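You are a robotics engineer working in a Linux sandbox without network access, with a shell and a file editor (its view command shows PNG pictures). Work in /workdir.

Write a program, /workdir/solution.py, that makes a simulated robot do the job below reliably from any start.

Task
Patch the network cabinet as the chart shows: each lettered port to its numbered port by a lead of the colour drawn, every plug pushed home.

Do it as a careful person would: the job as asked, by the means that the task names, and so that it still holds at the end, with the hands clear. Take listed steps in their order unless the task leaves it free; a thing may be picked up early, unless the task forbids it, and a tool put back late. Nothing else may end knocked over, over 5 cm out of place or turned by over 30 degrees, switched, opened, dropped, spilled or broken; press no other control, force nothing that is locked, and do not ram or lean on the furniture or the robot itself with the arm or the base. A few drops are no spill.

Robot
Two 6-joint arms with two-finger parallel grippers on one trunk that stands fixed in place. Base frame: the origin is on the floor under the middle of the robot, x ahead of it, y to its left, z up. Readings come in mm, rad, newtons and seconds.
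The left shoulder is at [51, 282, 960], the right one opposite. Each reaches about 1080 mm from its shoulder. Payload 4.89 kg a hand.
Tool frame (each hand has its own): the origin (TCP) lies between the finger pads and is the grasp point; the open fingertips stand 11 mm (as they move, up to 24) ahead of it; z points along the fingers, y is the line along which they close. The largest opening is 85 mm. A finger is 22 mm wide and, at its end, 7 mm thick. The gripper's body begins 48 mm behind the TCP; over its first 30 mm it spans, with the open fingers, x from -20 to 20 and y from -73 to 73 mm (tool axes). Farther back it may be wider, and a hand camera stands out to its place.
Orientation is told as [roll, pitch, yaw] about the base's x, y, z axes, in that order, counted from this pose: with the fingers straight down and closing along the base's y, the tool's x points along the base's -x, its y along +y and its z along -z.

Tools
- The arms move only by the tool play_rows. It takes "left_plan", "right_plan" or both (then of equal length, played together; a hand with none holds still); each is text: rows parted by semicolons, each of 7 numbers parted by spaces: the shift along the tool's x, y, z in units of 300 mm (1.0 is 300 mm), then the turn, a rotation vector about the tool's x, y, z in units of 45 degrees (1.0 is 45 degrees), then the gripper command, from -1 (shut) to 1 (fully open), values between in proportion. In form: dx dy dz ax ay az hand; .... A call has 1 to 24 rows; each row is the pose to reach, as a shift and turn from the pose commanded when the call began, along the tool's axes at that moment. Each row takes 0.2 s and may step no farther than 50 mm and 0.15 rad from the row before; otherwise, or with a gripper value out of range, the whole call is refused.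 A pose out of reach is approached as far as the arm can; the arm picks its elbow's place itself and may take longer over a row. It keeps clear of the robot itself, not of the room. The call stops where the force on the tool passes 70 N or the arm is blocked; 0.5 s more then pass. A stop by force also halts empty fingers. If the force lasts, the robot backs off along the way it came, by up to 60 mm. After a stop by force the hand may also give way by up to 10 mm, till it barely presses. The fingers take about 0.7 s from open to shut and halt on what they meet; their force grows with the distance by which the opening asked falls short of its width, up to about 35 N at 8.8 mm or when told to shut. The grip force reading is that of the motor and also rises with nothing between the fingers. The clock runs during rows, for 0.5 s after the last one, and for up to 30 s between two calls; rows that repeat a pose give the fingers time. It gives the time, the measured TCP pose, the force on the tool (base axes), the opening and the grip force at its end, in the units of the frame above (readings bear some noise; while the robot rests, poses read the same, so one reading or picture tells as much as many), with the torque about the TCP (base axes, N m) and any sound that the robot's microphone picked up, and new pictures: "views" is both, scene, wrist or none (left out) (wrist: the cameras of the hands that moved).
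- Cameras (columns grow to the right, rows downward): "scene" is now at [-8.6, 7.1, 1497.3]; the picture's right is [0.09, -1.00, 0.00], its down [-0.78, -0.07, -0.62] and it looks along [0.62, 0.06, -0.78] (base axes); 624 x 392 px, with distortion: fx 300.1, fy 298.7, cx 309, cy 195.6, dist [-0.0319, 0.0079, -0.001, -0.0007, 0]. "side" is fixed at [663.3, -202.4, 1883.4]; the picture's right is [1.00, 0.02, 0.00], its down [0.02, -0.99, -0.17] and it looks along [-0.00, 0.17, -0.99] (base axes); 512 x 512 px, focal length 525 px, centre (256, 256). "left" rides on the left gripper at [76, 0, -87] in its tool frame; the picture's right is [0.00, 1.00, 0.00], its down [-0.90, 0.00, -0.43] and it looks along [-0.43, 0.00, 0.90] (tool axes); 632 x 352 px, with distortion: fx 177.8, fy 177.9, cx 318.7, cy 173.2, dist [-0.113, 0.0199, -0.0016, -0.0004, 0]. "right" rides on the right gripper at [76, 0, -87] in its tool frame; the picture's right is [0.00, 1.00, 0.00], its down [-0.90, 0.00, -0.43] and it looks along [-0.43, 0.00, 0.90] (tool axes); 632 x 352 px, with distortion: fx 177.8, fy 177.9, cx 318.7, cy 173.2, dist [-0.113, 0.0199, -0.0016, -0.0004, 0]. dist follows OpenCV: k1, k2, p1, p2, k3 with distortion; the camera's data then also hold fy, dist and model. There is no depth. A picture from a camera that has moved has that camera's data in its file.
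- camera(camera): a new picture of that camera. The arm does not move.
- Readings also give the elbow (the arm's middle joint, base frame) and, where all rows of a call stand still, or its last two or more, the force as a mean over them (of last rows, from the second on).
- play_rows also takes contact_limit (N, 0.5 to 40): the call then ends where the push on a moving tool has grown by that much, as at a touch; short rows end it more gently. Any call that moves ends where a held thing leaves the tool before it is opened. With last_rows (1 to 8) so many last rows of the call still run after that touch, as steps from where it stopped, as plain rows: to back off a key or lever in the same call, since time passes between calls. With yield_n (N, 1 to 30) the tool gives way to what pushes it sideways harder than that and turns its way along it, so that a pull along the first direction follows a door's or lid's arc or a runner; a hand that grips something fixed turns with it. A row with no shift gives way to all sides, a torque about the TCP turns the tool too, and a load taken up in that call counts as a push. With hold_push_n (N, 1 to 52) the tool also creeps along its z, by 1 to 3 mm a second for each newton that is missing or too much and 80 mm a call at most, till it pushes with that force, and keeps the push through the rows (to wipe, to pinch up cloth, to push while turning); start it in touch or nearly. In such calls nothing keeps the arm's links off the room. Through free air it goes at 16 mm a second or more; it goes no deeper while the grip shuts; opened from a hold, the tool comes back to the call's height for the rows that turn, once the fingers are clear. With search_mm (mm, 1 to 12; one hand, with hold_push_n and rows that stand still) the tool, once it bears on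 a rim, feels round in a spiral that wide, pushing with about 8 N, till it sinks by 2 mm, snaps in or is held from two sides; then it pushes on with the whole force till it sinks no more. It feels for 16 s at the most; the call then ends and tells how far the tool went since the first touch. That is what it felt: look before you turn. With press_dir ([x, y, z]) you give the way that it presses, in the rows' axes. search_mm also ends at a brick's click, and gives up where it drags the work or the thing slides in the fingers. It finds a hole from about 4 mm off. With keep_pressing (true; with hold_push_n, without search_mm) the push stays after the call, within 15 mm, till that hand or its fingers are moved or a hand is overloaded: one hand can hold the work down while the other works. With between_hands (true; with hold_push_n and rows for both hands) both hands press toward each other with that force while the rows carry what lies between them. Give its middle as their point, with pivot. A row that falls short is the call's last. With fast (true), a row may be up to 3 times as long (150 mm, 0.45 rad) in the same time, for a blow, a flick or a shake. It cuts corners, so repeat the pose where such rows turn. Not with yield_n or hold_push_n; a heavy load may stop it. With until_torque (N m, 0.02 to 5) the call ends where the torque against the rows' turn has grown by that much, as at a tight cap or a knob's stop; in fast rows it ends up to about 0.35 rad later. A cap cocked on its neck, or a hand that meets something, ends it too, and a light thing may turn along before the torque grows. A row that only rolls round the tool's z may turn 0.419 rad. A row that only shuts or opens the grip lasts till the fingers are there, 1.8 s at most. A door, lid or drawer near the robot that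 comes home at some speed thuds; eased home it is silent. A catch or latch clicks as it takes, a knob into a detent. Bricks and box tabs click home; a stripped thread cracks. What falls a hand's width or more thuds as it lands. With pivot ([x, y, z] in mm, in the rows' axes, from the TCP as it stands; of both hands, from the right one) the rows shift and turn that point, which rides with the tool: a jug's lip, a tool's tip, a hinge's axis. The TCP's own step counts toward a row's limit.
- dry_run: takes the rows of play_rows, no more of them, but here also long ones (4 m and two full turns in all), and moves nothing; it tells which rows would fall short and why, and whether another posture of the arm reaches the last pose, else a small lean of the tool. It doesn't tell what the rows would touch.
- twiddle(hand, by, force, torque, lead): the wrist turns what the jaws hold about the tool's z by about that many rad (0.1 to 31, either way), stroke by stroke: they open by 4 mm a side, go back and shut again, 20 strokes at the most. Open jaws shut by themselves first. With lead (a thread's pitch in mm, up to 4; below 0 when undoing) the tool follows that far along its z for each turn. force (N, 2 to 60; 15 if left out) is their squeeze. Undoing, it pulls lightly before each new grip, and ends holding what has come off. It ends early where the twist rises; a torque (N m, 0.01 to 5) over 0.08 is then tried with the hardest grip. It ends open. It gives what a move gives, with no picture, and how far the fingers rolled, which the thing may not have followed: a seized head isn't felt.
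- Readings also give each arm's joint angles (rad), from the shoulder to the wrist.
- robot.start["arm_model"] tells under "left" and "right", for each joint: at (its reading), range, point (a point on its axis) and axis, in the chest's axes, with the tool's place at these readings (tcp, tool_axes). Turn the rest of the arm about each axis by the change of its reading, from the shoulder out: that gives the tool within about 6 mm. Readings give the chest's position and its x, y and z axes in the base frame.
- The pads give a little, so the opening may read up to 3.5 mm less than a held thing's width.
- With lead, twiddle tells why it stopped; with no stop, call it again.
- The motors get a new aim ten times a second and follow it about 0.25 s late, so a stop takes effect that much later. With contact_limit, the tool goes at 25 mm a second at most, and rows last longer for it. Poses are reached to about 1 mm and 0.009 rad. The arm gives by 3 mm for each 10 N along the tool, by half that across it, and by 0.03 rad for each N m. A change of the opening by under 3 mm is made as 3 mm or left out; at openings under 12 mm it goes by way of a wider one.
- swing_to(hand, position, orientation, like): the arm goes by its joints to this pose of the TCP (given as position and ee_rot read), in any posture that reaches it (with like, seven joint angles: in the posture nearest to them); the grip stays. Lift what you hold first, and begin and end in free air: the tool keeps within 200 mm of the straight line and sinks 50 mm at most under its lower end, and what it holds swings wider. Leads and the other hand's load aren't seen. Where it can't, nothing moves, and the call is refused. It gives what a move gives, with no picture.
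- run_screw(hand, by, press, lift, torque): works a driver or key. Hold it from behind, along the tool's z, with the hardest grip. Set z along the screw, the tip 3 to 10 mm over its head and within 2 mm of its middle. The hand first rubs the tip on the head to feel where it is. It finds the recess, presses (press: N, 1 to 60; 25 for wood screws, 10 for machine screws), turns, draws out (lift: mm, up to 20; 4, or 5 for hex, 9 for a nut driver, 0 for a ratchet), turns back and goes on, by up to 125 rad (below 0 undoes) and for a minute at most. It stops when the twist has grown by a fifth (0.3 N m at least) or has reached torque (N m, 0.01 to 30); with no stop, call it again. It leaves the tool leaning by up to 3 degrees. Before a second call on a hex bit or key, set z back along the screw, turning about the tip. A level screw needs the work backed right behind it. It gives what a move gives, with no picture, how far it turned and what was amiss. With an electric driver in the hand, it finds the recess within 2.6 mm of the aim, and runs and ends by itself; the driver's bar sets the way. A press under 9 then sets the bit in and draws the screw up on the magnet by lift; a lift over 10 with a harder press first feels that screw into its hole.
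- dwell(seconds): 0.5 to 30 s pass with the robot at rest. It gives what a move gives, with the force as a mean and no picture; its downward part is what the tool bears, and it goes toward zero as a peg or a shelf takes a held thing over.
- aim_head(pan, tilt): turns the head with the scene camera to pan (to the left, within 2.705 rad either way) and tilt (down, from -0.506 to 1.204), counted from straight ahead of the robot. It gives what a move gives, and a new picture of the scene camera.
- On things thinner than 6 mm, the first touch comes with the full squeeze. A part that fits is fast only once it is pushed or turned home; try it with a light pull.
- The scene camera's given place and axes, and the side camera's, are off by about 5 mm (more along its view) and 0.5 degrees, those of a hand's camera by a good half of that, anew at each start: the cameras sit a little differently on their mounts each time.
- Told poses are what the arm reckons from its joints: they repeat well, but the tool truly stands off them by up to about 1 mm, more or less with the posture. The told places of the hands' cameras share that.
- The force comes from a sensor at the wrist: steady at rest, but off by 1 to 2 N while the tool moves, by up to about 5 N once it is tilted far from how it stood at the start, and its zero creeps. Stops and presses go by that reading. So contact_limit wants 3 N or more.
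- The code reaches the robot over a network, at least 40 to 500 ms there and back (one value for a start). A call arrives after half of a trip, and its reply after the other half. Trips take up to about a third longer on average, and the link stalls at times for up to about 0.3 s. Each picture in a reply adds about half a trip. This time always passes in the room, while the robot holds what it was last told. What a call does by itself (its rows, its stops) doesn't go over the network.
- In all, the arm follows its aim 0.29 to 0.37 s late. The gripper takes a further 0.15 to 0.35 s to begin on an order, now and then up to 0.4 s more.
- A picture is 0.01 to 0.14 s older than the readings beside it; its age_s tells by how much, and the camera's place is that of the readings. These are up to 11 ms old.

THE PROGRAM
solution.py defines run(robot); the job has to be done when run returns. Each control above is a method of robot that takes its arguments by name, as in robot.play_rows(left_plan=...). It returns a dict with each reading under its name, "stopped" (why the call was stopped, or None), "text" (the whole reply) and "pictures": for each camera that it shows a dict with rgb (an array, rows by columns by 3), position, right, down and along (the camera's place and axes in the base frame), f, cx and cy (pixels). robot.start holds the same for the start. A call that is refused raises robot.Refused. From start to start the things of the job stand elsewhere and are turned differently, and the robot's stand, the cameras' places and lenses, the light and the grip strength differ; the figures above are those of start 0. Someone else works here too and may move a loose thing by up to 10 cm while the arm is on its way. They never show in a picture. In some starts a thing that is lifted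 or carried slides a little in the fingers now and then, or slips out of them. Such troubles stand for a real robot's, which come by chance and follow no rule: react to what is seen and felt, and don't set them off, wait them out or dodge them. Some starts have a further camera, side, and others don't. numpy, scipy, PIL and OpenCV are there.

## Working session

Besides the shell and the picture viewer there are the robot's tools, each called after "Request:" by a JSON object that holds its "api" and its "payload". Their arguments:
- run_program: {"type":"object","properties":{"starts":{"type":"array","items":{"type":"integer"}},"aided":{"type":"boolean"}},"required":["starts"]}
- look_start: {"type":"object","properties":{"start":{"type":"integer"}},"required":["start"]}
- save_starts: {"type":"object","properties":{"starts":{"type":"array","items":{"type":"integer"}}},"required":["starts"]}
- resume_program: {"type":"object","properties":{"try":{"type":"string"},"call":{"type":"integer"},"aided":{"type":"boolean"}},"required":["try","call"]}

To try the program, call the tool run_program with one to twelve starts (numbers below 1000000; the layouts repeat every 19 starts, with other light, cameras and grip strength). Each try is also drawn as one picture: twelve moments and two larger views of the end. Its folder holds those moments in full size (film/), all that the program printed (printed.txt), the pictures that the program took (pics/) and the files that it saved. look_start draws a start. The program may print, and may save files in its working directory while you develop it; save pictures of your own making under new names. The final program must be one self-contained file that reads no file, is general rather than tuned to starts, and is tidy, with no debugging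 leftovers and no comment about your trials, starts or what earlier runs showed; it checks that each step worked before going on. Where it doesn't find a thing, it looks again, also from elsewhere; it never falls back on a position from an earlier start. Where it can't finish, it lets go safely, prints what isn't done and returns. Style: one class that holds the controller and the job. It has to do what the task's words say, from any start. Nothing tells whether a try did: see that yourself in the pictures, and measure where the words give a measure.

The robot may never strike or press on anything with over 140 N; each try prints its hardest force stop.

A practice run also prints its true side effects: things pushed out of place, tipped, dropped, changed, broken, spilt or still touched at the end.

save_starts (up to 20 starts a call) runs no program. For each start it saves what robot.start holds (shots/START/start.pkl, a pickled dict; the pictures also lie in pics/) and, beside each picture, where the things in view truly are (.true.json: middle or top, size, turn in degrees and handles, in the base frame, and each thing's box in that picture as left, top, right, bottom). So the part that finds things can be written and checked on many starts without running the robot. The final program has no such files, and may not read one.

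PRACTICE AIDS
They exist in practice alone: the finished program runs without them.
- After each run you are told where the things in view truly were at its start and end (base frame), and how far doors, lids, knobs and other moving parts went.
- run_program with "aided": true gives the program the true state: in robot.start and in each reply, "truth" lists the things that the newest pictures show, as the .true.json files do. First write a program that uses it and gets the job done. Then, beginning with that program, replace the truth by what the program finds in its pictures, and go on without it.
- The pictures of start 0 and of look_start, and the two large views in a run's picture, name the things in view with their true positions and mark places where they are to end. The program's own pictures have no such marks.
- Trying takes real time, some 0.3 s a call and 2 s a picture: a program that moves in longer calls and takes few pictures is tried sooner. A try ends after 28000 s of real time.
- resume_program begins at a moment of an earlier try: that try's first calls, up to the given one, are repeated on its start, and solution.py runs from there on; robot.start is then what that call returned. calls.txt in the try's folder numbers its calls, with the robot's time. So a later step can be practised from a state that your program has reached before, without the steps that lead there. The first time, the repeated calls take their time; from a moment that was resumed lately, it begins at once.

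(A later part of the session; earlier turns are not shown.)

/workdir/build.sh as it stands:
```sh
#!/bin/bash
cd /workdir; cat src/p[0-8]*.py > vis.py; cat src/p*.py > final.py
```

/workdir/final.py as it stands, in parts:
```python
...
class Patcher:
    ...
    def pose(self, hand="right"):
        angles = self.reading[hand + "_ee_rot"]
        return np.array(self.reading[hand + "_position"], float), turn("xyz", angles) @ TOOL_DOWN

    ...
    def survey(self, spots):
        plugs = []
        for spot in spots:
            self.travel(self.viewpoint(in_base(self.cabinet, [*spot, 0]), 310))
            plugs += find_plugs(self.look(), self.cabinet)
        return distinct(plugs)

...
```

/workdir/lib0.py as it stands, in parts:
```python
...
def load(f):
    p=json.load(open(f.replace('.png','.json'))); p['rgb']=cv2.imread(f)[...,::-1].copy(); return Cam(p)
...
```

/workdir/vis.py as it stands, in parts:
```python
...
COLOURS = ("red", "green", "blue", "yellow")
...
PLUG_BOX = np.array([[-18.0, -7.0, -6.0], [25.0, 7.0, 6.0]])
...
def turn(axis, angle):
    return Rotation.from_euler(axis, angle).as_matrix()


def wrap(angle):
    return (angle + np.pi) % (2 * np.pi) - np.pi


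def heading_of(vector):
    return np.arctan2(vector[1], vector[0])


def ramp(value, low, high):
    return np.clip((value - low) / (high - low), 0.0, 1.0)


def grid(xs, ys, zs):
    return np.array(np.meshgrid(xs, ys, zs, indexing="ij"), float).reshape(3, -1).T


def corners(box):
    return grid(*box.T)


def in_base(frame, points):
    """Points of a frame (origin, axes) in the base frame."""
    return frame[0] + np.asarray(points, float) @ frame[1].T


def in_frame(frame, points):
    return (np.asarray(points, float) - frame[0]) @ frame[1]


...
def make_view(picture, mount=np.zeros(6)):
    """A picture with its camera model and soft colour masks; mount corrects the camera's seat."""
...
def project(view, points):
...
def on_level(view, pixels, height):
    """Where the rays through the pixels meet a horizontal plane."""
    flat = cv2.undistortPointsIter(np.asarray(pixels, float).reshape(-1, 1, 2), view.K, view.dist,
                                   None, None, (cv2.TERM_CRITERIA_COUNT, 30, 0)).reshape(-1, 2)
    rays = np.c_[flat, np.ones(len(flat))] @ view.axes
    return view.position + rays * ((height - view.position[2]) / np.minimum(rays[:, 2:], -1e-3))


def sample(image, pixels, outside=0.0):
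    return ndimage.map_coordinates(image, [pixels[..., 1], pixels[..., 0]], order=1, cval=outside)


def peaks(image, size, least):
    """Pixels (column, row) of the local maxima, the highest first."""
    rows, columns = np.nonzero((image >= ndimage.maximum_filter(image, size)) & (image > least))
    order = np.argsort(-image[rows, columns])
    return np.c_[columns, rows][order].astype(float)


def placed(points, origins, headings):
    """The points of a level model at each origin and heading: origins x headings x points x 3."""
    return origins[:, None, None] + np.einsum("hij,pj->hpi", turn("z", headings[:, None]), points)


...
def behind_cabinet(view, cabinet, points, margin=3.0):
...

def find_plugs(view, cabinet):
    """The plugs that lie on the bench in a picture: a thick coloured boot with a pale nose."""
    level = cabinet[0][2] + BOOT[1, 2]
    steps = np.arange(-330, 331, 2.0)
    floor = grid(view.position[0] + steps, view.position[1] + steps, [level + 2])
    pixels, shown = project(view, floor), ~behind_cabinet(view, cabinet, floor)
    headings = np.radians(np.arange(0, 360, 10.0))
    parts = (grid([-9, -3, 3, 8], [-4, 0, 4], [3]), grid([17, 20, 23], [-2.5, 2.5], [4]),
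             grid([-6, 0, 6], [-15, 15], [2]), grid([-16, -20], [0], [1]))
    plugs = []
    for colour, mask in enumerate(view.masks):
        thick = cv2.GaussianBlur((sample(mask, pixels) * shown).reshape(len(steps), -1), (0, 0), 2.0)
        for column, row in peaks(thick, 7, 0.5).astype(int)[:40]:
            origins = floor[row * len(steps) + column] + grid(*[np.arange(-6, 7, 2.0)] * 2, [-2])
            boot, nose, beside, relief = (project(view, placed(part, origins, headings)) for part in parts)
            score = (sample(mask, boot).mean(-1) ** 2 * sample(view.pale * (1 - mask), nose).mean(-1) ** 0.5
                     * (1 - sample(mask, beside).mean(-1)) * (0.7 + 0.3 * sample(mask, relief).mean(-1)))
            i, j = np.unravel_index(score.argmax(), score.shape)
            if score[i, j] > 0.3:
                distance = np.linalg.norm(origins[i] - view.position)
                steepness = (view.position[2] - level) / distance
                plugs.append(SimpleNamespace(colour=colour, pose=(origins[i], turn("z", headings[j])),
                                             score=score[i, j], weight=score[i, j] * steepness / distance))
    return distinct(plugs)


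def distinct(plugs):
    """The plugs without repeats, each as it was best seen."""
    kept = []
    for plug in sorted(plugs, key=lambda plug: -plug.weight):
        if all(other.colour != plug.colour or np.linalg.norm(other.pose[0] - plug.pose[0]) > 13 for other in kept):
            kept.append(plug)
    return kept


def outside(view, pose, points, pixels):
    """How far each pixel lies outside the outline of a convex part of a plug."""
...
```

```bash
cd /workdir && python3 - <<'E'
s=open('src/p5_plugs.py').read()
i=s.index('def find_plugs'); j=s.index('def distinct')
s=s[:i]+'''def find_plugs(view, cabinet, colour):
    """The plugs of a colour that lie on the bench in a picture: a thick boot with a pale nose."""
    level = cabinet[0][2] + PLUG_BOX[1, 2]
    steps = np.arange(-330, 331, 2.0)
    floor = grid(view.position[0] + steps, view.position[1] + steps, [level + 2])
    mask, coloured = view.masks[colour], view.masks.max(0)
    thick = sample(mask, project(view, floor)) * ~behind_cabinet(view, cabinet, floor)
    thick = cv2.GaussianBlur(thick.reshape(len(steps), -1), (0, 0), 2.0)
    headings = np.radians(np.arange(0, 360, 10.0))
    parts = (grid([-9, -3, 3, 8], [-4, 0, 4], [3]), grid([16, 19, 22], [-2.5, 2.5], [4]),
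             grid([-16, -20], [0], [1]), grid([-14, -4, 6, 16, 26], [-15, 15], [2]))
    plugs = []
    for column, row in peaks(thick, 7, 0.5).astype(int)[:40]:
        origins = floor[row * len(steps) + column] + grid(*[np.arange(-6, 7, 2.0)] * 2, [-2])
        boot, nose, relief, beside = (project(view, placed(part, origins, headings)) for part in parts)
        score = (sample(mask, boot).mean(-1) ** 2 * sample(view.pale * (1 - mask), nose).mean(-1) ** 0.5
                 * (0.5 + 0.5 * sample(mask, relief).mean(-1)) * (1 - sample(coloured, beside).mean(-1) ** 1.5))
        i, j = np.unravel_index(score.argmax(), score.shape)
        if score[i, j] > 0.35:
            plugs.append(SimpleNamespace(
                colour=colour, pose=(origins[i], turn("z", headings[j])), view=view, score=score[i, j],
                weight=score[i, j] * (view.position[2] - level) / np.sum((origins[i] - view.position) ** 2)))
    return distinct(plugs)


'''+s[j:]
s=s.replace("all(other.colour != plug.colour or np.linalg.norm(other.pose[0] - plug.pose[0]) > 13 for other in kept)","all(np.linalg.norm(other.pose[0] - plug.pose[0]) > 13 for other in kept)")
s+='''def crowding(plug, along):
    """The share of the fingers' places, so far along a plug, that cables or other plugs take up."""
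    places = grid(along + np.linspace(-12, 12, 9), [-20, -17, -14, -11, 11, 14, 17, 20], [0])
    pixels = project(plug.view, in_base(plug.pose, places))
    pixels = pixels[outside(plug.view, plug.pose, corners(PLUG_BOX), pixels) > 1.5]
    return sample(plug.view.masks.max(0), pixels).sum() / max(len(pixels), 1)


def follow_cable(view, cabinet, colour, start, ends):
    """Follow a cable from the plug at start.

    Gives how smoothly it runs on into each of the plugs at ends (0 is perfect, less is worse), how
    well it shows at all, and the side of the plug (1 left, -1 right) that it curls back on.
    """
    level = cabinet[0][2] + 4

    def tail(pose):
        near, far = on_level(view, project(view, in_base(pose, [[-14, 0, 0], [-24, 0, 0]])), level)
        return far, heading_of(far - near)

    tint = view.tints[colour]
    ridge = ramp(tint - cv2.medianBlur((tint * 100 + 128).astype(np.uint8), 31) / 100 + 1.28, 0.04, 0.25)
    ridge = ridge * ramp(view.masks[colour] - np.delete(view.masks, colour, 0).max(0), -0.5, -0.1)
    place, first = tail(start)
    places, angles, scores = place[None], np.array([first]), np.zeros(1)
    tails = [tail(pose) for pose in ends]
    arrivals = np.full(len(ends), -np.inf)
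    bends = np.array([-0.45, -0.25, -0.1, 0, 0.1, 0.25, 0.45])
    for step in range(95):
        angles = (angles[:, None] + bends).ravel()
        places = np.repeat(places, len(bends), 0) + 4 * np.c_[np.cos(angles), np.sin(angles), 0 * angles]
        seen = np.where(behind_cabinet(view, cabinet, places), 0.3, sample(ridge, project(view, places), 0.5))
        scores = (scores[:, None] - 3 * bends ** 2).ravel() + seen - 1
        order = np.argsort(-scores)
        cells = np.round(np.c_[places[:, :2] / 2.5, angles / 0.2]).astype(np.int64) @ [1 << 32, 1 << 16, 1]
        keep = order[np.sort(np.unique(cells[order], return_index=True)[1])[:1500]]
        places, angles, scores = places[keep], angles[keep], scores[keep]
        if step == 55:
            showing, side = scores[0], np.sign(first - angles[0])
        if step >= 55:
            for i, (place, angle) in enumerate(tails):
                miss = np.sum((places - place) ** 2, 1) / 16 + 4 * wrap(angles - angle - np.pi) ** 2
                arrivals[i] = max(arrivals[i], np.max(scores - miss))
    return arrivals, showing, side


'''
open('src/p5_plugs.py','w').write(s)
E
./build.sh; cat > t3.py <<'E'
from vis import *; from dl import *
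import sys,time
np.set_printoptions(precision=1,suppress=True,linewidth=200)
R=pickle.load(open('fit.pkl','rb')); ALL={}
for s in S:
    P,_=survey(s); cab,m=R[s]; V=[make_view(P[k],m) for k in (0,1,2,3,4,8)]; t=time.time(); ALL[s]=[]; out=[]
    for c in range(4):
        D=distinct(sum([find_plugs(v,cab,c) for v in V],[]))
        for p in D:
            o=[q for q in D if q is not p]; a,sh,side=follow_cable(p.view,cab,c,p.pose,[q.pose for q in o])
            q=o[int(a.argmax())]; rel=in_frame(p.pose,q.pose[0]); ok=a.max()>-15 and np.sign(rel[1])==side and abs(rel[1])<60
            if not ok or p.score<0.7 or np.sort(a)[-2]>a.max()-4: out.append(f'   {COLOURS[c]} {in_frame(cab,p.pose[0])[:2]} sc {p.score:.2f} show {sh:.1f} side {side} arr {np.sort(a)[::-1][:2]} rel {rel[:2]} crowd {crowding(p,-4):.2f}')
        ALL[s]+=[SimpleNamespace(colour=c,pose=p.pose,score=p.score) for p in D]
    print(s,len(ALL[s]),round(time.time()-t,1)); print('\n'.join(out))
pickle.dump(ALL,open('plugs.pkl','wb'))
E
python3 t3.py
```

```text
20 21 8.8
   red [ -1.6 226. ] sc 1.00 show -15.6 side 1.0 arr [ -1483.9 -12057. ] rel [ -3.8 -43.2] crowd 0.00
   red [403.7 147.7] sc 0.80 show -11.2 side 1.0 arr [  -25.8 -1186.5] rel [-19.7  14.1] crowd 0.41
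   red [410.7 124.6] sc 0.60 show -19.5 side -1.0 arr [  -27.  -1246.1] rel [ 6.5 23.3] crowd 0.50
   red [398.2 -59.4] sc 0.45 show -20.4 side 1.0 arr [-1159.5 -1622.4] rel [-102.4  153.3] crowd 0.32
   green [ -89.8 -176.7] sc 0.59 show -4.9 side 1.0 arr [    -8.6 -13984.8] rel [ 2.6 43.1] crowd 0.16
   blue [-149.9  197.1] sc 0.96 show -7.5 side 1.0 arr [-7.7 -7.9] rel [-0.1 40.7] crowd 0.00
   blue [-34.7 151.5] sc 1.00 show -1.9 side -1.0 arr [-2.2 -2.2] rel [ -2.7 -44.6] crowd 0.00
   blue [-110.2  206. ] sc 0.81 show -2.0 side 1.0 arr [ -2.3 -51.1] rel [69.4 62. ] crowd 0.00
   blue [416.7 261. ] sc 0.63 show -10.3 side 1.0 arr [  -980.5 -12163.2] rel [-162.3   12.4] crowd 0.00
   blue [422.3 423.7] sc 0.36 show -17.5 side -1.0 arr [  -425.1 -15053.8] rel [ 91.9 134.4] crowd 0.49
21 26 11.1
   red [ -0.5 203.4] sc 1.00 show -19.0 side 1.0 arr [-1989.  -8405.8] rel [  4.5 -44.9] crowd 0.00
   red [355.1 -34.2] sc 0.80 show -13.3 side -1.0 arr [  -18.2 -1418.8] rel [-23.7 -10.8] crowd 0.08
   red [334.5 200.9] sc 0.50 show -11.6 side -1.0 arr [  -17.5 -1369.8] rel [-32.4 -11.8] crowd 0.11
   red [330.9 166.6] sc 0.48 show -12.3 side -1.0 arr [  -17.9 -1404.4] rel [-29.9 -17.3] crowd 0.21
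   red [351.3  -8.4] sc 0.39 show -12.9 side 1.0 arr [  -18.4 -1440.3] rel [-18.2  18.6] crowd 0.17
   green [ 76.6 218.8] sc 0.99 show -11.6 side -1.0 arr [ -885.5 -6642.3] rel [  2.6 -43.1] crowd 0.00
   green [329.4 244.7] sc 0.54 show -14.8 side 1.0 arr [-3221.8 -4549.9] rel [-157.1 -199.7] crowd 0.26
   blue [-130.4  183.7] sc 0.99 show -2.1 side -1.0 arr [ -2.6 -24.5] rel [ 8.9 43.4] crowd 0.05
   blue [415.6 473.3] sc 0.64 show -9.8 side 1.0 arr [ -25.4 -327.7] rel [59.8 -6.5] crowd 0.45
   blue [320.2 318.2] sc 0.36 show -12.6 side 1.0 arr [ -468.8 -1372. ] rel [-21.2 139.3] crowd 0.09
   blue [401.1 564.5] sc 0.62 show -3.4 side -1.0 arr [  -8.9 -400.2] rel [-152.  -12.] crowd 0.30
   blue [423.8 413.7] sc 0.48 show -5.7 side -1.0 arr [ -9.  -24.5] rel [152.  12.] crowd 0.45
   yellow [308.3 373.5] sc 0.38 show -11.6 side 1.0 arr [-26048.7 -27374.7] rel [ 525.7 -399.4] crowd 0.01
22 25 10.6
   red [ 362.1 -121. ] sc 0.76 show -12.1 side -1.0 arr [  -17.7 -1500.1] rel [-25.1  -7. ] crowd 0.00
   red [400.3  75.3] sc 0.49 show -12.0 side -1.0 arr [-1470.6 -1564.9] rel [ 70.3 187.3] crowd 0.47
   red [368.8 -95.8] sc 0.51 show -12.2 side 1.0 arr [  -19.1 -1528.7] rel [-7.  25.1] crowd 0.32
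   green [413.  144.1] sc 0.87 show -25.0 side -1.0 arr [-1558.4 -3883.8] rel [-96.  166.3] crowd 0.13
   green [378.2 -44.7] sc 0.41 show -15.3 side -1.0 arr [-1167.5 -6414.1] rel [ -65.7 -180.4] crowd 0.77
   blue [ -3.8 288. ] sc 1.00 show -27.5 side 0.0 arr [-2128.2 -6485. ] rel [  2.8 -45.4] crowd 0.00
   blue [432.  236.2] sc 0.72 show -19.9 side -1.0 arr [  -539.3 -11108.9] rel [-53.3 -96.3] crowd 0.39
   blue [450.  344.8] sc 0.46 show -10.2 side -1.0 arr [  -387.3 -11811.1] rel [53.3 96.3] crowd 0.37
   yellow [399.7  38.8] sc 0.41 show -10.6 side -1.0 arr [   -21.2 -13925.8] rel [-28.   8.] crowd 0.00
   yellow [386.8  12.7] sc 0.40 show -14.4 side 1.0 arr [   -22.5 -13519.7] rel [  2.1 -29. ] crowd 0.50
24 21 9.2
   red [451.2 176.2] sc 0.38 show -9.3 side 1.0 arr [-8561.1 -9659.5] rel [175.4 342.6] crowd 0.09
   green [447.5 213.2] sc 0.38 show -10.5 side -1.0 arr [-2293.6 -3296.7] rel [  12.8 -227.4] crowd 0.20
   blue [-71.3 249. ] sc 0.99 show -2.2 side 1.0 arr [  -4.7 -370.7] rel [10.6 64.2] crowd 0.00
   blue [-19.6 209.5] sc 0.96 show -4.3 side -1.0 arr [  -4.5 -576.2] rel [-21.6 -61.4] crowd 0.00
   blue [444.3 285.6] sc 0.42 show -9.3 side 1.0 arr [   -16.  -11953.4] rel [-24.3  -2.1] crowd 0.11
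   blue [441.3 309.9] sc 0.38 show -9.7 side -1.0 arr [   -15.1 -12062.5] rel [-24.3   2.1] crowd 0.20
   yellow [452.  109.6] sc 0.73 show -38.6 side -1.0 arr [-26603.3 -27018.2] rel [261.1 438.2] crowd 0.07
26 24 10.1
   red [388.4 146.8] sc 0.58 show -12.4 side -1.0 arr [  -18.9 -6765.3] rel [-26.6  -3.8] crowd 0.01
   red [391.6 173.5] sc 0.45 show -11.7 side -1.0 arr [  -19.6 -6777.2] rel [-26.9   0.9] crowd 0.00
   green [394.3 214.7] sc 0.46 show -14.2 side 1.0 arr [-2063.  -3130.7] rel [ -12.9 -211.8] crowd 0.00
   blue [400.6 309.7] sc 0.38 show -12.6 side -1.0 arr [-1268.9 -1505.3] rel [-107.6 -142.5] crowd 0.00
   blue [533.7 190.8] sc 0.56 show -1.8 side -1.0 arr [ -733.6 -5094.7] rel [-28.1 -13.2] crowd 0.00
   blue [544.5 161.7] sc 0.37 show -3.5 side 1.0 arr [ -107.  -1088.8] rel [-17.8 -25.5] crowd 1.00
   yellow [385.7 105.7] sc 0.60 show -12.0 side -1.0 arr [ -3133.7 -13332.1] rel [240.7   8.8] crowd 0.00
   yellow [396.8 346.3] sc 0.50 show -28.5 side -1.0 arr [ -3541.1 -24301.6] rel [ 74.1 229.2] crowd 0.02
28 16 6.9
   red [ 76.8 263.7] sc 1.00 show -18.1 side 1.0 arr [ -1888.2 -32033.6] rel [  0.7 -44.9] crowd 0.00
   red [ 32.2 258.4] sc 1.00 show -22.5 side 0.0 arr [ -2026.4 -31135.2] rel [-0.7 44.9] crowd 0.00
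   blue [-67.7 135.2] sc 1.00 show -3.2 side -1.0 arr [-3.5 -5.8] rel [  0.2 -44.7] crowd 0.00
   blue [-23.2 197.5] sc 0.99 show -2.3 side -1.0 arr [-2.5 -4. ] rel [ -3.7 -44. ] crowd 0.00
29 17 7.3
   green [259.6 198.3] sc 0.86 show -16.1 side 1.0 arr [  -19.7 -2342.6] rel [ 5.2 43.6] crowd 0.00
   green [298.6 178.1] sc 0.78 show -18.3 side -1.0 arr [  -20. -3460.] rel [ -5.2 -43.6] crowd 0.00
   green [523.  54.] sc 0.61 show -13.4 side 1.0 arr [-3479.2 -4894.3] rel [-251.3  -51.2] crowd 0.45
   blue [ 66.9 250.9] sc 0.99 show -2.0 side -1.0 arr [-2.1 -3.1] rel [  6.3 -41.7] crowd 0.00
   blue [ 25.7 259.6] sc 1.00 show -2.0 side 1.0 arr [-2.2 -5.7] rel [-6.3 41.7] crowd 0.00
   blue [-39.5 322. ] sc 0.99 show -2.0 side 1.0 arr [-2.3 -3.3] rel [-2.5 44.6] crowd 0.00
   blue [  0.2 301.5] sc 0.96 show -3.2 side 1.0 arr [-3.3 -6.3] rel [24.1 80.2] crowd 0.00
30 17 7.3
   red [ 70.6 260.2] sc 0.99 show -12.2 side -1.0 arr [ -1099.8 -14603.5] rel [ -2. -42.] crowd 0.00
   red [260.5 -75.9] sc 1.00 show -2.5 side 1.0 arr [-2585.4 -9015.5] rel [  37.4 -216.4] crowd 0.00
   red [440.3 200.6] sc 0.53 show -16.6 side -1.0 arr [-1586.9 -6770.2] rel [-67.4 196.8] crowd 0.56
   red [468.5  -5.6] sc 0.72 show -11.0 side -1.0 arr [-1361.7 -2578. ] rel [-205.5  -32.2] crowd 0.00
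   blue [-55.8 137.1] sc 1.00 show -0.6 side 1.0 arr [ -2.5 -83.1] rel [  3.7 -44. ] crowd 0.00
   blue [ -6.6 262.3] sc 1.00 show -26.7 side 1.0 arr [-2067.4 -5415.2] rel [ -0.  -45.5] crowd 0.00
31 27 11.3
   red [ -0.  264.3] sc 0.62 show -13.3 side -1.0 arr [  -849.7 -28526. ] rel [ -8.1 -41.7] crowd 0.10
   red [-42.2 259.4] sc 0.52 show -8.7 side 1.0 arr [   -13.2 -16139.6] rel [-13.8  40.2] crowd 0.05
   green [-117.8 -210.9] sc 1.00 show -14.3 side -1.0 arr [   -17.2 -11956.3] rel [ -0.4 -44. ] crowd 0.02
   green [ -74.9 -220.8] sc 0.96 show -15.5 side 1.0 arr [   -16.7 -13481.6] rel [ 0.4 44. ] crowd 0.00
   green [ 83.5 270.5] sc 0.93 show -18.1 side 1.0 arr [  -21.9 -1245.2] rel [-2.6 43.1] crowd 0.00
   green [117.  243.3] sc 0.89 show -19.4 side -1.0 arr [  -21.7 -2821.9] rel [  2.6 -43.1] crowd 0.00
   green [356.4 263.6] sc 0.39 show -14.3 side -1.0 arr [-2466.9 -3527.4] rel [-30.3 238.3] crowd 0.02
   blue [360.8 330. ] sc 0.87 show -12.2 side -1.0 arr [-618.2 -660.9] rel [ -40.4 -138.4] crowd 0.01
   blue [361.8 436.8] sc 0.76 show -11.4 side 1.0 arr [ -631.8 -1913.3] rel [101.5 -33.3] crowd 0.02
   blue [487.2 260.8] sc 0.74 show -6.2 side 1.0 arr [ -6.6 -10.1] rel [65.5  2.8] crowd 0.00
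   blue [484.9 221.2] sc 0.68 show -2.9 side -1.0 arr [ -7.6 -27.1] rel [-89.6  -2.1] crowd 0.00
   blue [483.3 131.6] sc 0.61 show -6.7 side -1.0 arr [ -8.1 -13. ] rel [89.6  2.1] crowd 0.00
   blue [529.  219.7] sc 0.55 show -5.3 side 1.0 arr [ -99.1 -207.3] rel [39.3 43.4] crowd 0.00
   blue [487.3 195.2] sc 0.39 show -2.3 side 1.0 arr [-10.9 -11. ] rel [33.6 21.7] crowd 0.00
   blue [523.4 187.7] sc 0.43 show -5.2 side 1.0 arr [-22.3 -32.5] rel [-71.6 -39.2] crowd 0.00
   blue [513.3 164.7] sc 0.37 show -5.2 side 1.0 arr [-26.3 -26.6] rel [-29.4 -27.2] crowd 0.00
   yellow [358.7 116.4] sc 0.58 show -21.7 side 1.0 arr [-11948.8 -14094.6] rel [  30.7 -517.2] crowd 0.22
32 15 6.5
   red [259.3 -89.7] sc 1.00 show -2.5 side 1.0 arr [-8575.6 -8575.6] rel [335.9 100.4] crowd 0.00
   blue [-89.6 109.4] sc 1.00 show -2.1 side 1.0 arr [-2.4 -3.5] rel [-0.1 43.9] crowd 0.00
   blue [-49.9 128.2] sc 1.00 show -0.5 side 1.0 arr [-2.4 -8.3] rel [  0.1 -43.9] crowd 0.00
   blue [-107.3  208.6] sc 0.96 show -2.3 side 1.0 arr [-2.5 -3.2] rel [-2. 44.] crowd 0.09
33 18 7.8
   blue [ -7.8 202.8] sc 1.00 show -17.6 side 1.0 arr [-1351.1 -3159. ] rel [  1.  -45.9] crowd 0.00
   yellow [440.5 113.5] sc 0.58 show -16.8 side 1.0 arr [ -3170.3 -13386.1] rel [-103.3 -248.3] crowd 0.31
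   yellow [433.5 382.3] sc 0.44 show -9.8 side -1.0 arr [ -2880.6 -27020.6] rel [-213.6 -163.4] crowd 0.47
34 35 14.9
   red [-16.8 214.2] sc 1.00 show -27.2 side 1.0 arr [-2098.6 -7466.4] rel [ -1.1 -45.1] crowd 0.00
   red [315.3 193.3] sc 0.80 show -12.3 side -1.0 arr [  -20.  -1388.7] rel [-26.   -2.5] crowd 0.00
   red [314.6 219.4] sc 0.64 show -14.0 side -1.0 arr [  -20.1 -1355.4] rel [-26.   2.] crowd 0.00
   red [347.1 -10.5] sc 0.94 show -14.7 side -1.0 arr [  -20.1 -1247.2] rel [-27.2  -6.8] crowd 0.00
   red [342.2  17.2] sc 0.63 show -12.4 side -1.0 arr [  -19.5 -1247. ] rel [-28.  -2.] crowd 0.01
   green [-53. -90.] sc 0.99 show -19.3 side 1.0 arr [  -19.7 -9288.4] rel [ 0.4 44. ] crowd 0.00
   green [ -83.8 -121.4] sc 0.98 show -13.2 side -1.0 arr [ -243.4 -1938.7] rel [ -0.4 -44. ] crowd 0.00
   green [306.3 258.7] sc 0.71 show -14.5 side -1.0 arr [  -26.9 -1358.3] rel [-17.4   5.1] crowd 0.00
   green [330.8  86.4] sc 0.60 show -15.6 side -1.0 arr [  -21.8 -1502.7] rel [-30.  -4.] crowd 0.02
   green [337.9  57. ] sc 0.63 show -17.0 side -1.0 arr [  -22.8 -1608.2] rel [-28.8  -9.1] crowd 0.00
   green [306.4 276.9] sc 0.43 show -19.4 side 1.0 arr [  -28.8 -1293.4] rel [ 12.5 -13.1] crowd 0.32
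   blue [423.5 235. ] sc 0.88 show -3.2 side -1.0 arr [-243.2 -465.5] rel [-18.3  57.7] crowd 0.44
   blue [444.8  92.5] sc 0.66 show -3.4 side -1.0 arr [  -82.1 -2013.6] rel [-74.5 -15.2] crowd 0.00
   blue [437.8 176.2] sc 0.58 show -4.9 side -1.0 arr [ -95.7 -654.8] rel [-138.6  -80. ] crowd 0.60
   blue [454.8  17.1] sc 0.66 show -9.3 side 1.0 arr [ -96.9 -980.3] rel [ 27.9 -70.7] crowd 0.51
   blue [393.3 443. ] sc 0.51 show -12.0 side -1.0 arr [-26.7 -31.5] rel [-26.    2.5] crowd 0.50
   blue [373.9 605.9] sc 0.60 show -19.0 side 1.0 arr [-29.1 -30. ] rel [-83.7 141. ] crowd 0.66
   blue [410.8 354.4] sc 0.38 show -12.4 side -1.0 arr [-20.3 -29.2] rel [233.2  78.5] crowd 0.50
   blue [398.1 417.4] sc 0.36 show -12.4 side 1.0 arr [-34.5 -37.1] rel [-187.8   29.1] crowd 0.50
   blue [390.7 599.6] sc 0.51 show -11.2 side -1.0 arr [-21.  -21.8] rel [128.1 -90.1] crowd 0.00
   blue [404.  512.5] sc 0.43 show -14.8 side -1.0 arr [ -25.7 -108.2] rel [158. -10.] crowd 1.00
   yellow [321.7 133.7] sc 0.49 show -12.0 side -1.0 arr [-12953.6 -14946.5] rel [467.1  -4.2] crowd 0.34
```

```bash
cd /workdir && cat build.sh && wc -l src/*.py ex.py
```

```text
#!/bin/bash
cd /workdir; cat src/p[0-8]*.py > vis.py; cat src/p*.py > final.py
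   49 src/p0_head.py
  113 src/p1_geom.py
   66 src/p2_chart.py
   47 src/p3_cab.py
   48 src/p4_ports.py
  150 src/p5_plugs.py
   76 src/p6_arm.py
  105 src/p9_job.py
   61 ex.py
  715 total
```

```bash
cd /workdir && cat src/p0_head.py src/p1_geom.py src/p2_chart.py
```

```text
"""Patch a network cabinet as its chart shows.

The head camera reads the chart.  The right hand's camera finds the cabinet, its ports and the
leads, and the right hand plugs the leads in one by one, lower port first.  Lengths are in mm.
"""
from itertools import combinations, permutations
from types import SimpleNamespace

import cv2
import numpy as np
from scipy import ndimage
from scipy.optimize import least_squares, linear_sum_assignment
from scipy.spatial.transform import Rotation

COLOURS = ("red", "green", "blue", "yellow")
RED, GREEN, BLUE, YELLOW = range(4)
TINT_RAMPS = ((0.22, 0.52), (0.12, 0.38), (0.08, 0.38), (0.30, 0.54))
LETTERS = "ABCDEFGH"
UP = np.array([0.0, 0.0, 1.0])
TOOL_DOWN = np.diag([-1.0, 1.0, -1.0])
ELBOW = 3
RIGHT_BASE = np.array([60.0, -420.0, 960.0])
CAMERA_SEAT = np.array([76.0, 0.0, -87.0])
USUAL_BENCH_HEIGHT = 745.0      # only seeds the search; the bench is then measured

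# The cabinet's frame: origin on the bench under the middle of the lower face, x into the
# cabinet, y along the rows toward port 1, z up.  Ports 0-7 are numbered, 8-15 lettered.
PITCH = 30.0
PORTS = np.array([[back, (3.5 - column) * PITCH, height]
                  for back, height in ((0.0, 35.0), (65.0, 90.0)) for column in range(8)])
SWITCH_BOX = np.array([[0.0, -150.0, 0.0], [65.0, 150.0, 63.0]])
PANEL_BOX = np.array([[65.0, -155.0, 0.0], [160.0, 155.0, 123.0]])

# A plug's frame: origin in the middle of its coloured boot, x toward its pale nose, z up.
BOOT = np.array([[-12.0, -6.5, -5.6], [12.0, 6.5, 5.6]])
NOSE = np.array([[12.0, -5.9, -4.0], [25.0, 5.9, 4.0]])
RELIEF = np.array([[x, r * np.cos(a), r * np.sin(a)] for x, r in ((-12, 4.8), (-26, 2.2))
                   for a in np.arange(8) * np.pi / 4])
PLUG_BOX = np.array([[-18.0, -7.0, -6.0], [25.0, 7.0, 6.0]])

# The hand in the tool's frame, as (depth along the fingers, half thickness, half width).
FINGERTIP = 24.0
HAND_SHAPE = ((22, 11, 21), (-12, 11, 25), (-30, 18, 50), (-48, 20, 66), (-78, 30, 66), (-110, 40, 45))
GRIP_POINT = np.array([-4.0, 0.0, 19.0])      # where the middle of a held boot sits
NARROW, WIDE = 26.0, 85.0                     # openings for taking a plug and for looking

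# Where the chart's lines bend, from the letters' patches (0) to the legend's swatches (1).
LINE_TOP, LINE_FOOT = 0.085, 0.455


# ---------------------------------------------------------------- geometry and pictures

def turn(axis, angle):
    return Rotation.from_euler(axis, angle).as_matrix()


def wrap(angle):
    return (angle + np.pi) % (2 * np.pi) - np.pi


def heading_of(vector):
    return np.arctan2(vector[1], vector[0])


def ramp(value, low, high):
    return np.clip((value - low) / (high - low), 0.0, 1.0)


def grid(xs, ys, zs):
    return np.array(np.meshgrid(xs, ys, zs, indexing="ij"), float).reshape(3, -1).T


def corners(box):
    return grid(*box.T)


def in_base(frame, points):
    """Points of a frame (origin, axes) in the base frame."""
    return frame[0] + np.asarray(points, float) @ frame[1].T


def in_frame(frame, points):
    return (np.asarray(points, float) - frame[0]) @ frame[1]


def nudged(pose, change):
    """A pose shifted along, and then turned about, its own axes."""
    change = np.r_[change, np.zeros(3)]
    return in_base(pose, change[:3]), pose[1] @ cv2.Rodrigues(change[3:6])[0]


def raised(pose, height):
    return pose[0] + height * UP, pose[1]


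def tool_axes(heading, lean=0.0, roll=0.0):
    """Fingers down, the camera looking along the heading, fingertips leaning that way and left."""
    return turn("z", heading) @ turn("x", roll) @ turn("y", -lean) @ TOOL_DOWN


def make_view(picture, mount=np.zeros(6)):
    """A picture with its camera model and soft colour masks; mount corrects the camera's seat."""
    u, _, vt = np.linalg.svd(np.array([picture[k] for k in ("right", "down", "along")], float))
    rgb = np.asarray(picture["rgb"], np.float32)
    r, g, b = np.moveaxis(rgb, 2, 0)
    level = rgb.max(2) + 10
    tints = np.array([r - np.maximum(g, b) - 0.5 * np.maximum(g - b, 0), g - np.maximum(r, b),
                      b - np.maximum(r, g), np.minimum(r, g) - b]) / level
    masks = np.array([ramp(tint, *limits) for tint, limits in zip(tints, TINT_RAMPS)])
    white = rgb.min(2)
    pale = ramp(white / (cv2.medianBlur(white.astype(np.uint8), 45) + 5.0), 1.03, 1.25)
    view = SimpleNamespace(
        told=(np.array(picture["position"], float), u @ vt), rgb=rgb, tints=tints, masks=masks, pale=pale,
        K=np.array([[picture["f"], 0, picture["cx"]],
                    [0, picture.get("fy", picture["f"]), picture["cy"]], [0, 0, 1.0]]),
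        dist=np.array(picture.get("dist", np.zeros(5)), float))
    return seated(view, mount)


def seated(view, mount):
    """The view with its camera shifted and turned by mount, in the camera's own axes."""
    position, axes = view.told
    view.position = position + mount[:3] @ axes
    view.axes = Rotation.from_rotvec(mount[3:]).as_matrix() @ axes
    return view


def project(view, points):
    local = (np.asarray(points, float) - view.position) @ view.axes.T
    depth = np.maximum(local[..., 2], 1e-3)
    x, y = np.clip(local[..., 0] / depth, -4, 4), np.clip(local[..., 1] / depth, -4, 4)
    k1, k2, p1, p2, k3 = view.dist
    r2 = x * x + y * y
    gain = np.maximum(1 + r2 * (k1 + r2 * (k2 + r2 * k3)), 0.5)
    column = x * gain + 2 * p1 * x * y + p2 * (r2 + 2 * x * x)
    row = y * gain + p1 * (r2 + 2 * y * y) + 2 * p2 * x * y
    return np.stack([column, row], -1) * np.diag(view.K)[:2] + view.K[:2, 2]


def on_level(view, pixels, height):
    """Where the rays through the pixels meet a horizontal plane."""
    flat = cv2.undistortPointsIter(np.asarray(pixels, float).reshape(-1, 1, 2), view.K, view.dist,
                                   None, None, (cv2.TERM_CRITERIA_COUNT, 30, 0)).reshape(-1, 2)
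    rays = np.c_[flat, np.ones(len(flat))] @ view.axes
    return view.position + rays * ((height - view.position[2]) / np.minimum(rays[:, 2:], -1e-3))


def sample(image, pixels, outside=0.0):
    return ndimage.map_coordinates(image, [pixels[..., 1], pixels[..., 0]], order=1, cval=outside)


def peaks(image, size, least):
    """Pixels (column, row) of the local maxima, the highest first."""
    rows, columns = np.nonzero((image >= ndimage.maximum_filter(image, size)) & (image > least))
    order = np.argsort(-image[rows, columns])
    return np.c_[columns, rows][order].astype(float)


def placed(points, origins, headings):
    """The points of a level model at each origin and heading: origins x headings x points x 3."""
    return origins[:, None, None] + np.einsum("hij,pj->hpi", turn("z", headings[:, None]), points)


# ---------------------------------------------------------------- the chart

def rows_of_eight(view):
    """Level, evenly spaced rows of eight colour patches, as (colours, end points)."""
    smooth = np.array([cv2.GaussianBlur(mask, (0, 0), 1.5) for mask in view.masks])
    thick = np.array([cv2.GaussianBlur(mask, (0, 0), 2.6) for mask in view.masks])
    pixels = np.vstack([peaks(np.where(s > 0.5, t, 0), 7, 0.3) for s, t in zip(smooth, thick)])
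    spots = on_level(view, pixels, view.position[2] - 500)
    first, last = np.triu_indices(len(spots), 1)
    span = np.linalg.norm(pixels[first] - pixels[last], axis=1)
    first, last = (index[(span > 60) & (span < 400)] for index in (first, last))
    steps = np.linspace(0, 7, 15)[:, None] / 7
    along = project(view, spots[first, None] * (1 - steps) + spots[last, None] * steps)
    strength = np.array([sample(mask, along) for mask in smooth])
    patches, gaps = strength.max(0)[:, ::2], strength.max(0)[:, 1::2]
    colours = strength.argmax(0)[:, ::2]
    score = patches.mean(1) + patches.min(1) - 0.5 * gaps.mean(1)
    varied = (np.diff(colours) != 0).sum(1) >= 3
    return [(colours[i], spots[[first[i], last[i]]]) for i in np.argsort(-score)
            if varied[i] and patches[i].min() > 0.3][:40]


def follow_lines(view, top, legend, colours):
    """The numbered port that each letter's line runs to, and how clearly the worst line shows."""
    flat = [(point - view.position)[:2] for point in (*top, *legend)]
    to_level = cv2.getPerspectiveTransform(np.float32([[0, 0], [7, 0], [0, 1], [7, 1]]),
                                           np.float32(flat))
    steps = np.linspace(0.05, 0.95, 24)[:, None]
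    cover = np.zeros((8, 8))
    for letter, colour in enumerate(colours):
        across = letter + (np.arange(8)[:, None, None] - letter) * steps + np.linspace(-0.15, 0.15, 7)
        down = np.broadcast_to(LINE_TOP + (LINE_FOOT - LINE_TOP) * steps, across.shape)
        level = cv2.perspectiveTransform(np.c_[across.ravel(), down.ravel()][None], to_level)[0]
        pixels = project(view, view.position + np.c_[level, np.full(len(level), -500.0)])
        tint = sample(view.tints[colour], pixels).reshape(across.shape)
        cover[letter] = ramp(tint.max(2) - np.median(tint), 0.03, 0.10).mean(1)
    letters, numbers = linear_sum_assignment(-cover)
    return numbers, cover[letters, numbers].min()


def read_chart(view):
    """The chart's (letter, number, colour) triples, counted from 0, or None if it isn't clear.

    The patches under the letters and the legend's swatches show the same colours in the same
    order; together they frame the lines.
    """
    best, clearest = None, 0.5
    for (colours, one), (other_colours, other) in combinations(rows_of_eight(view), 2):
        if np.dot(one[1] - one[0], other[1] - other[0]) < 0:
            other, other_colours = other[::-1], other_colours[::-1]
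        along, other_along = one[1] - one[0], other[1] - other[0]
        apart = np.cross(along, other[0] - one[0])[2] / (along @ along)
        if (np.any(colours != other_colours) or abs(apart) < 0.2
                or abs(wrap(heading_of(along) - heading_of(other_along))) > 0.1):
            continue
        top, legend = one, other
        if along @ along < other_along @ other_along:
            top, legend, apart = other, one, -apart
        if apart > 0:
            top, legend, colours = top[::-1], legend[::-1], colours[::-1]
        numbers, clarity = follow_lines(view, top, legend, colours)
        if clarity > clearest:
            best, clearest = list(zip(range(8), numbers.tolist(), colours.tolist())), clarity
    return best
```

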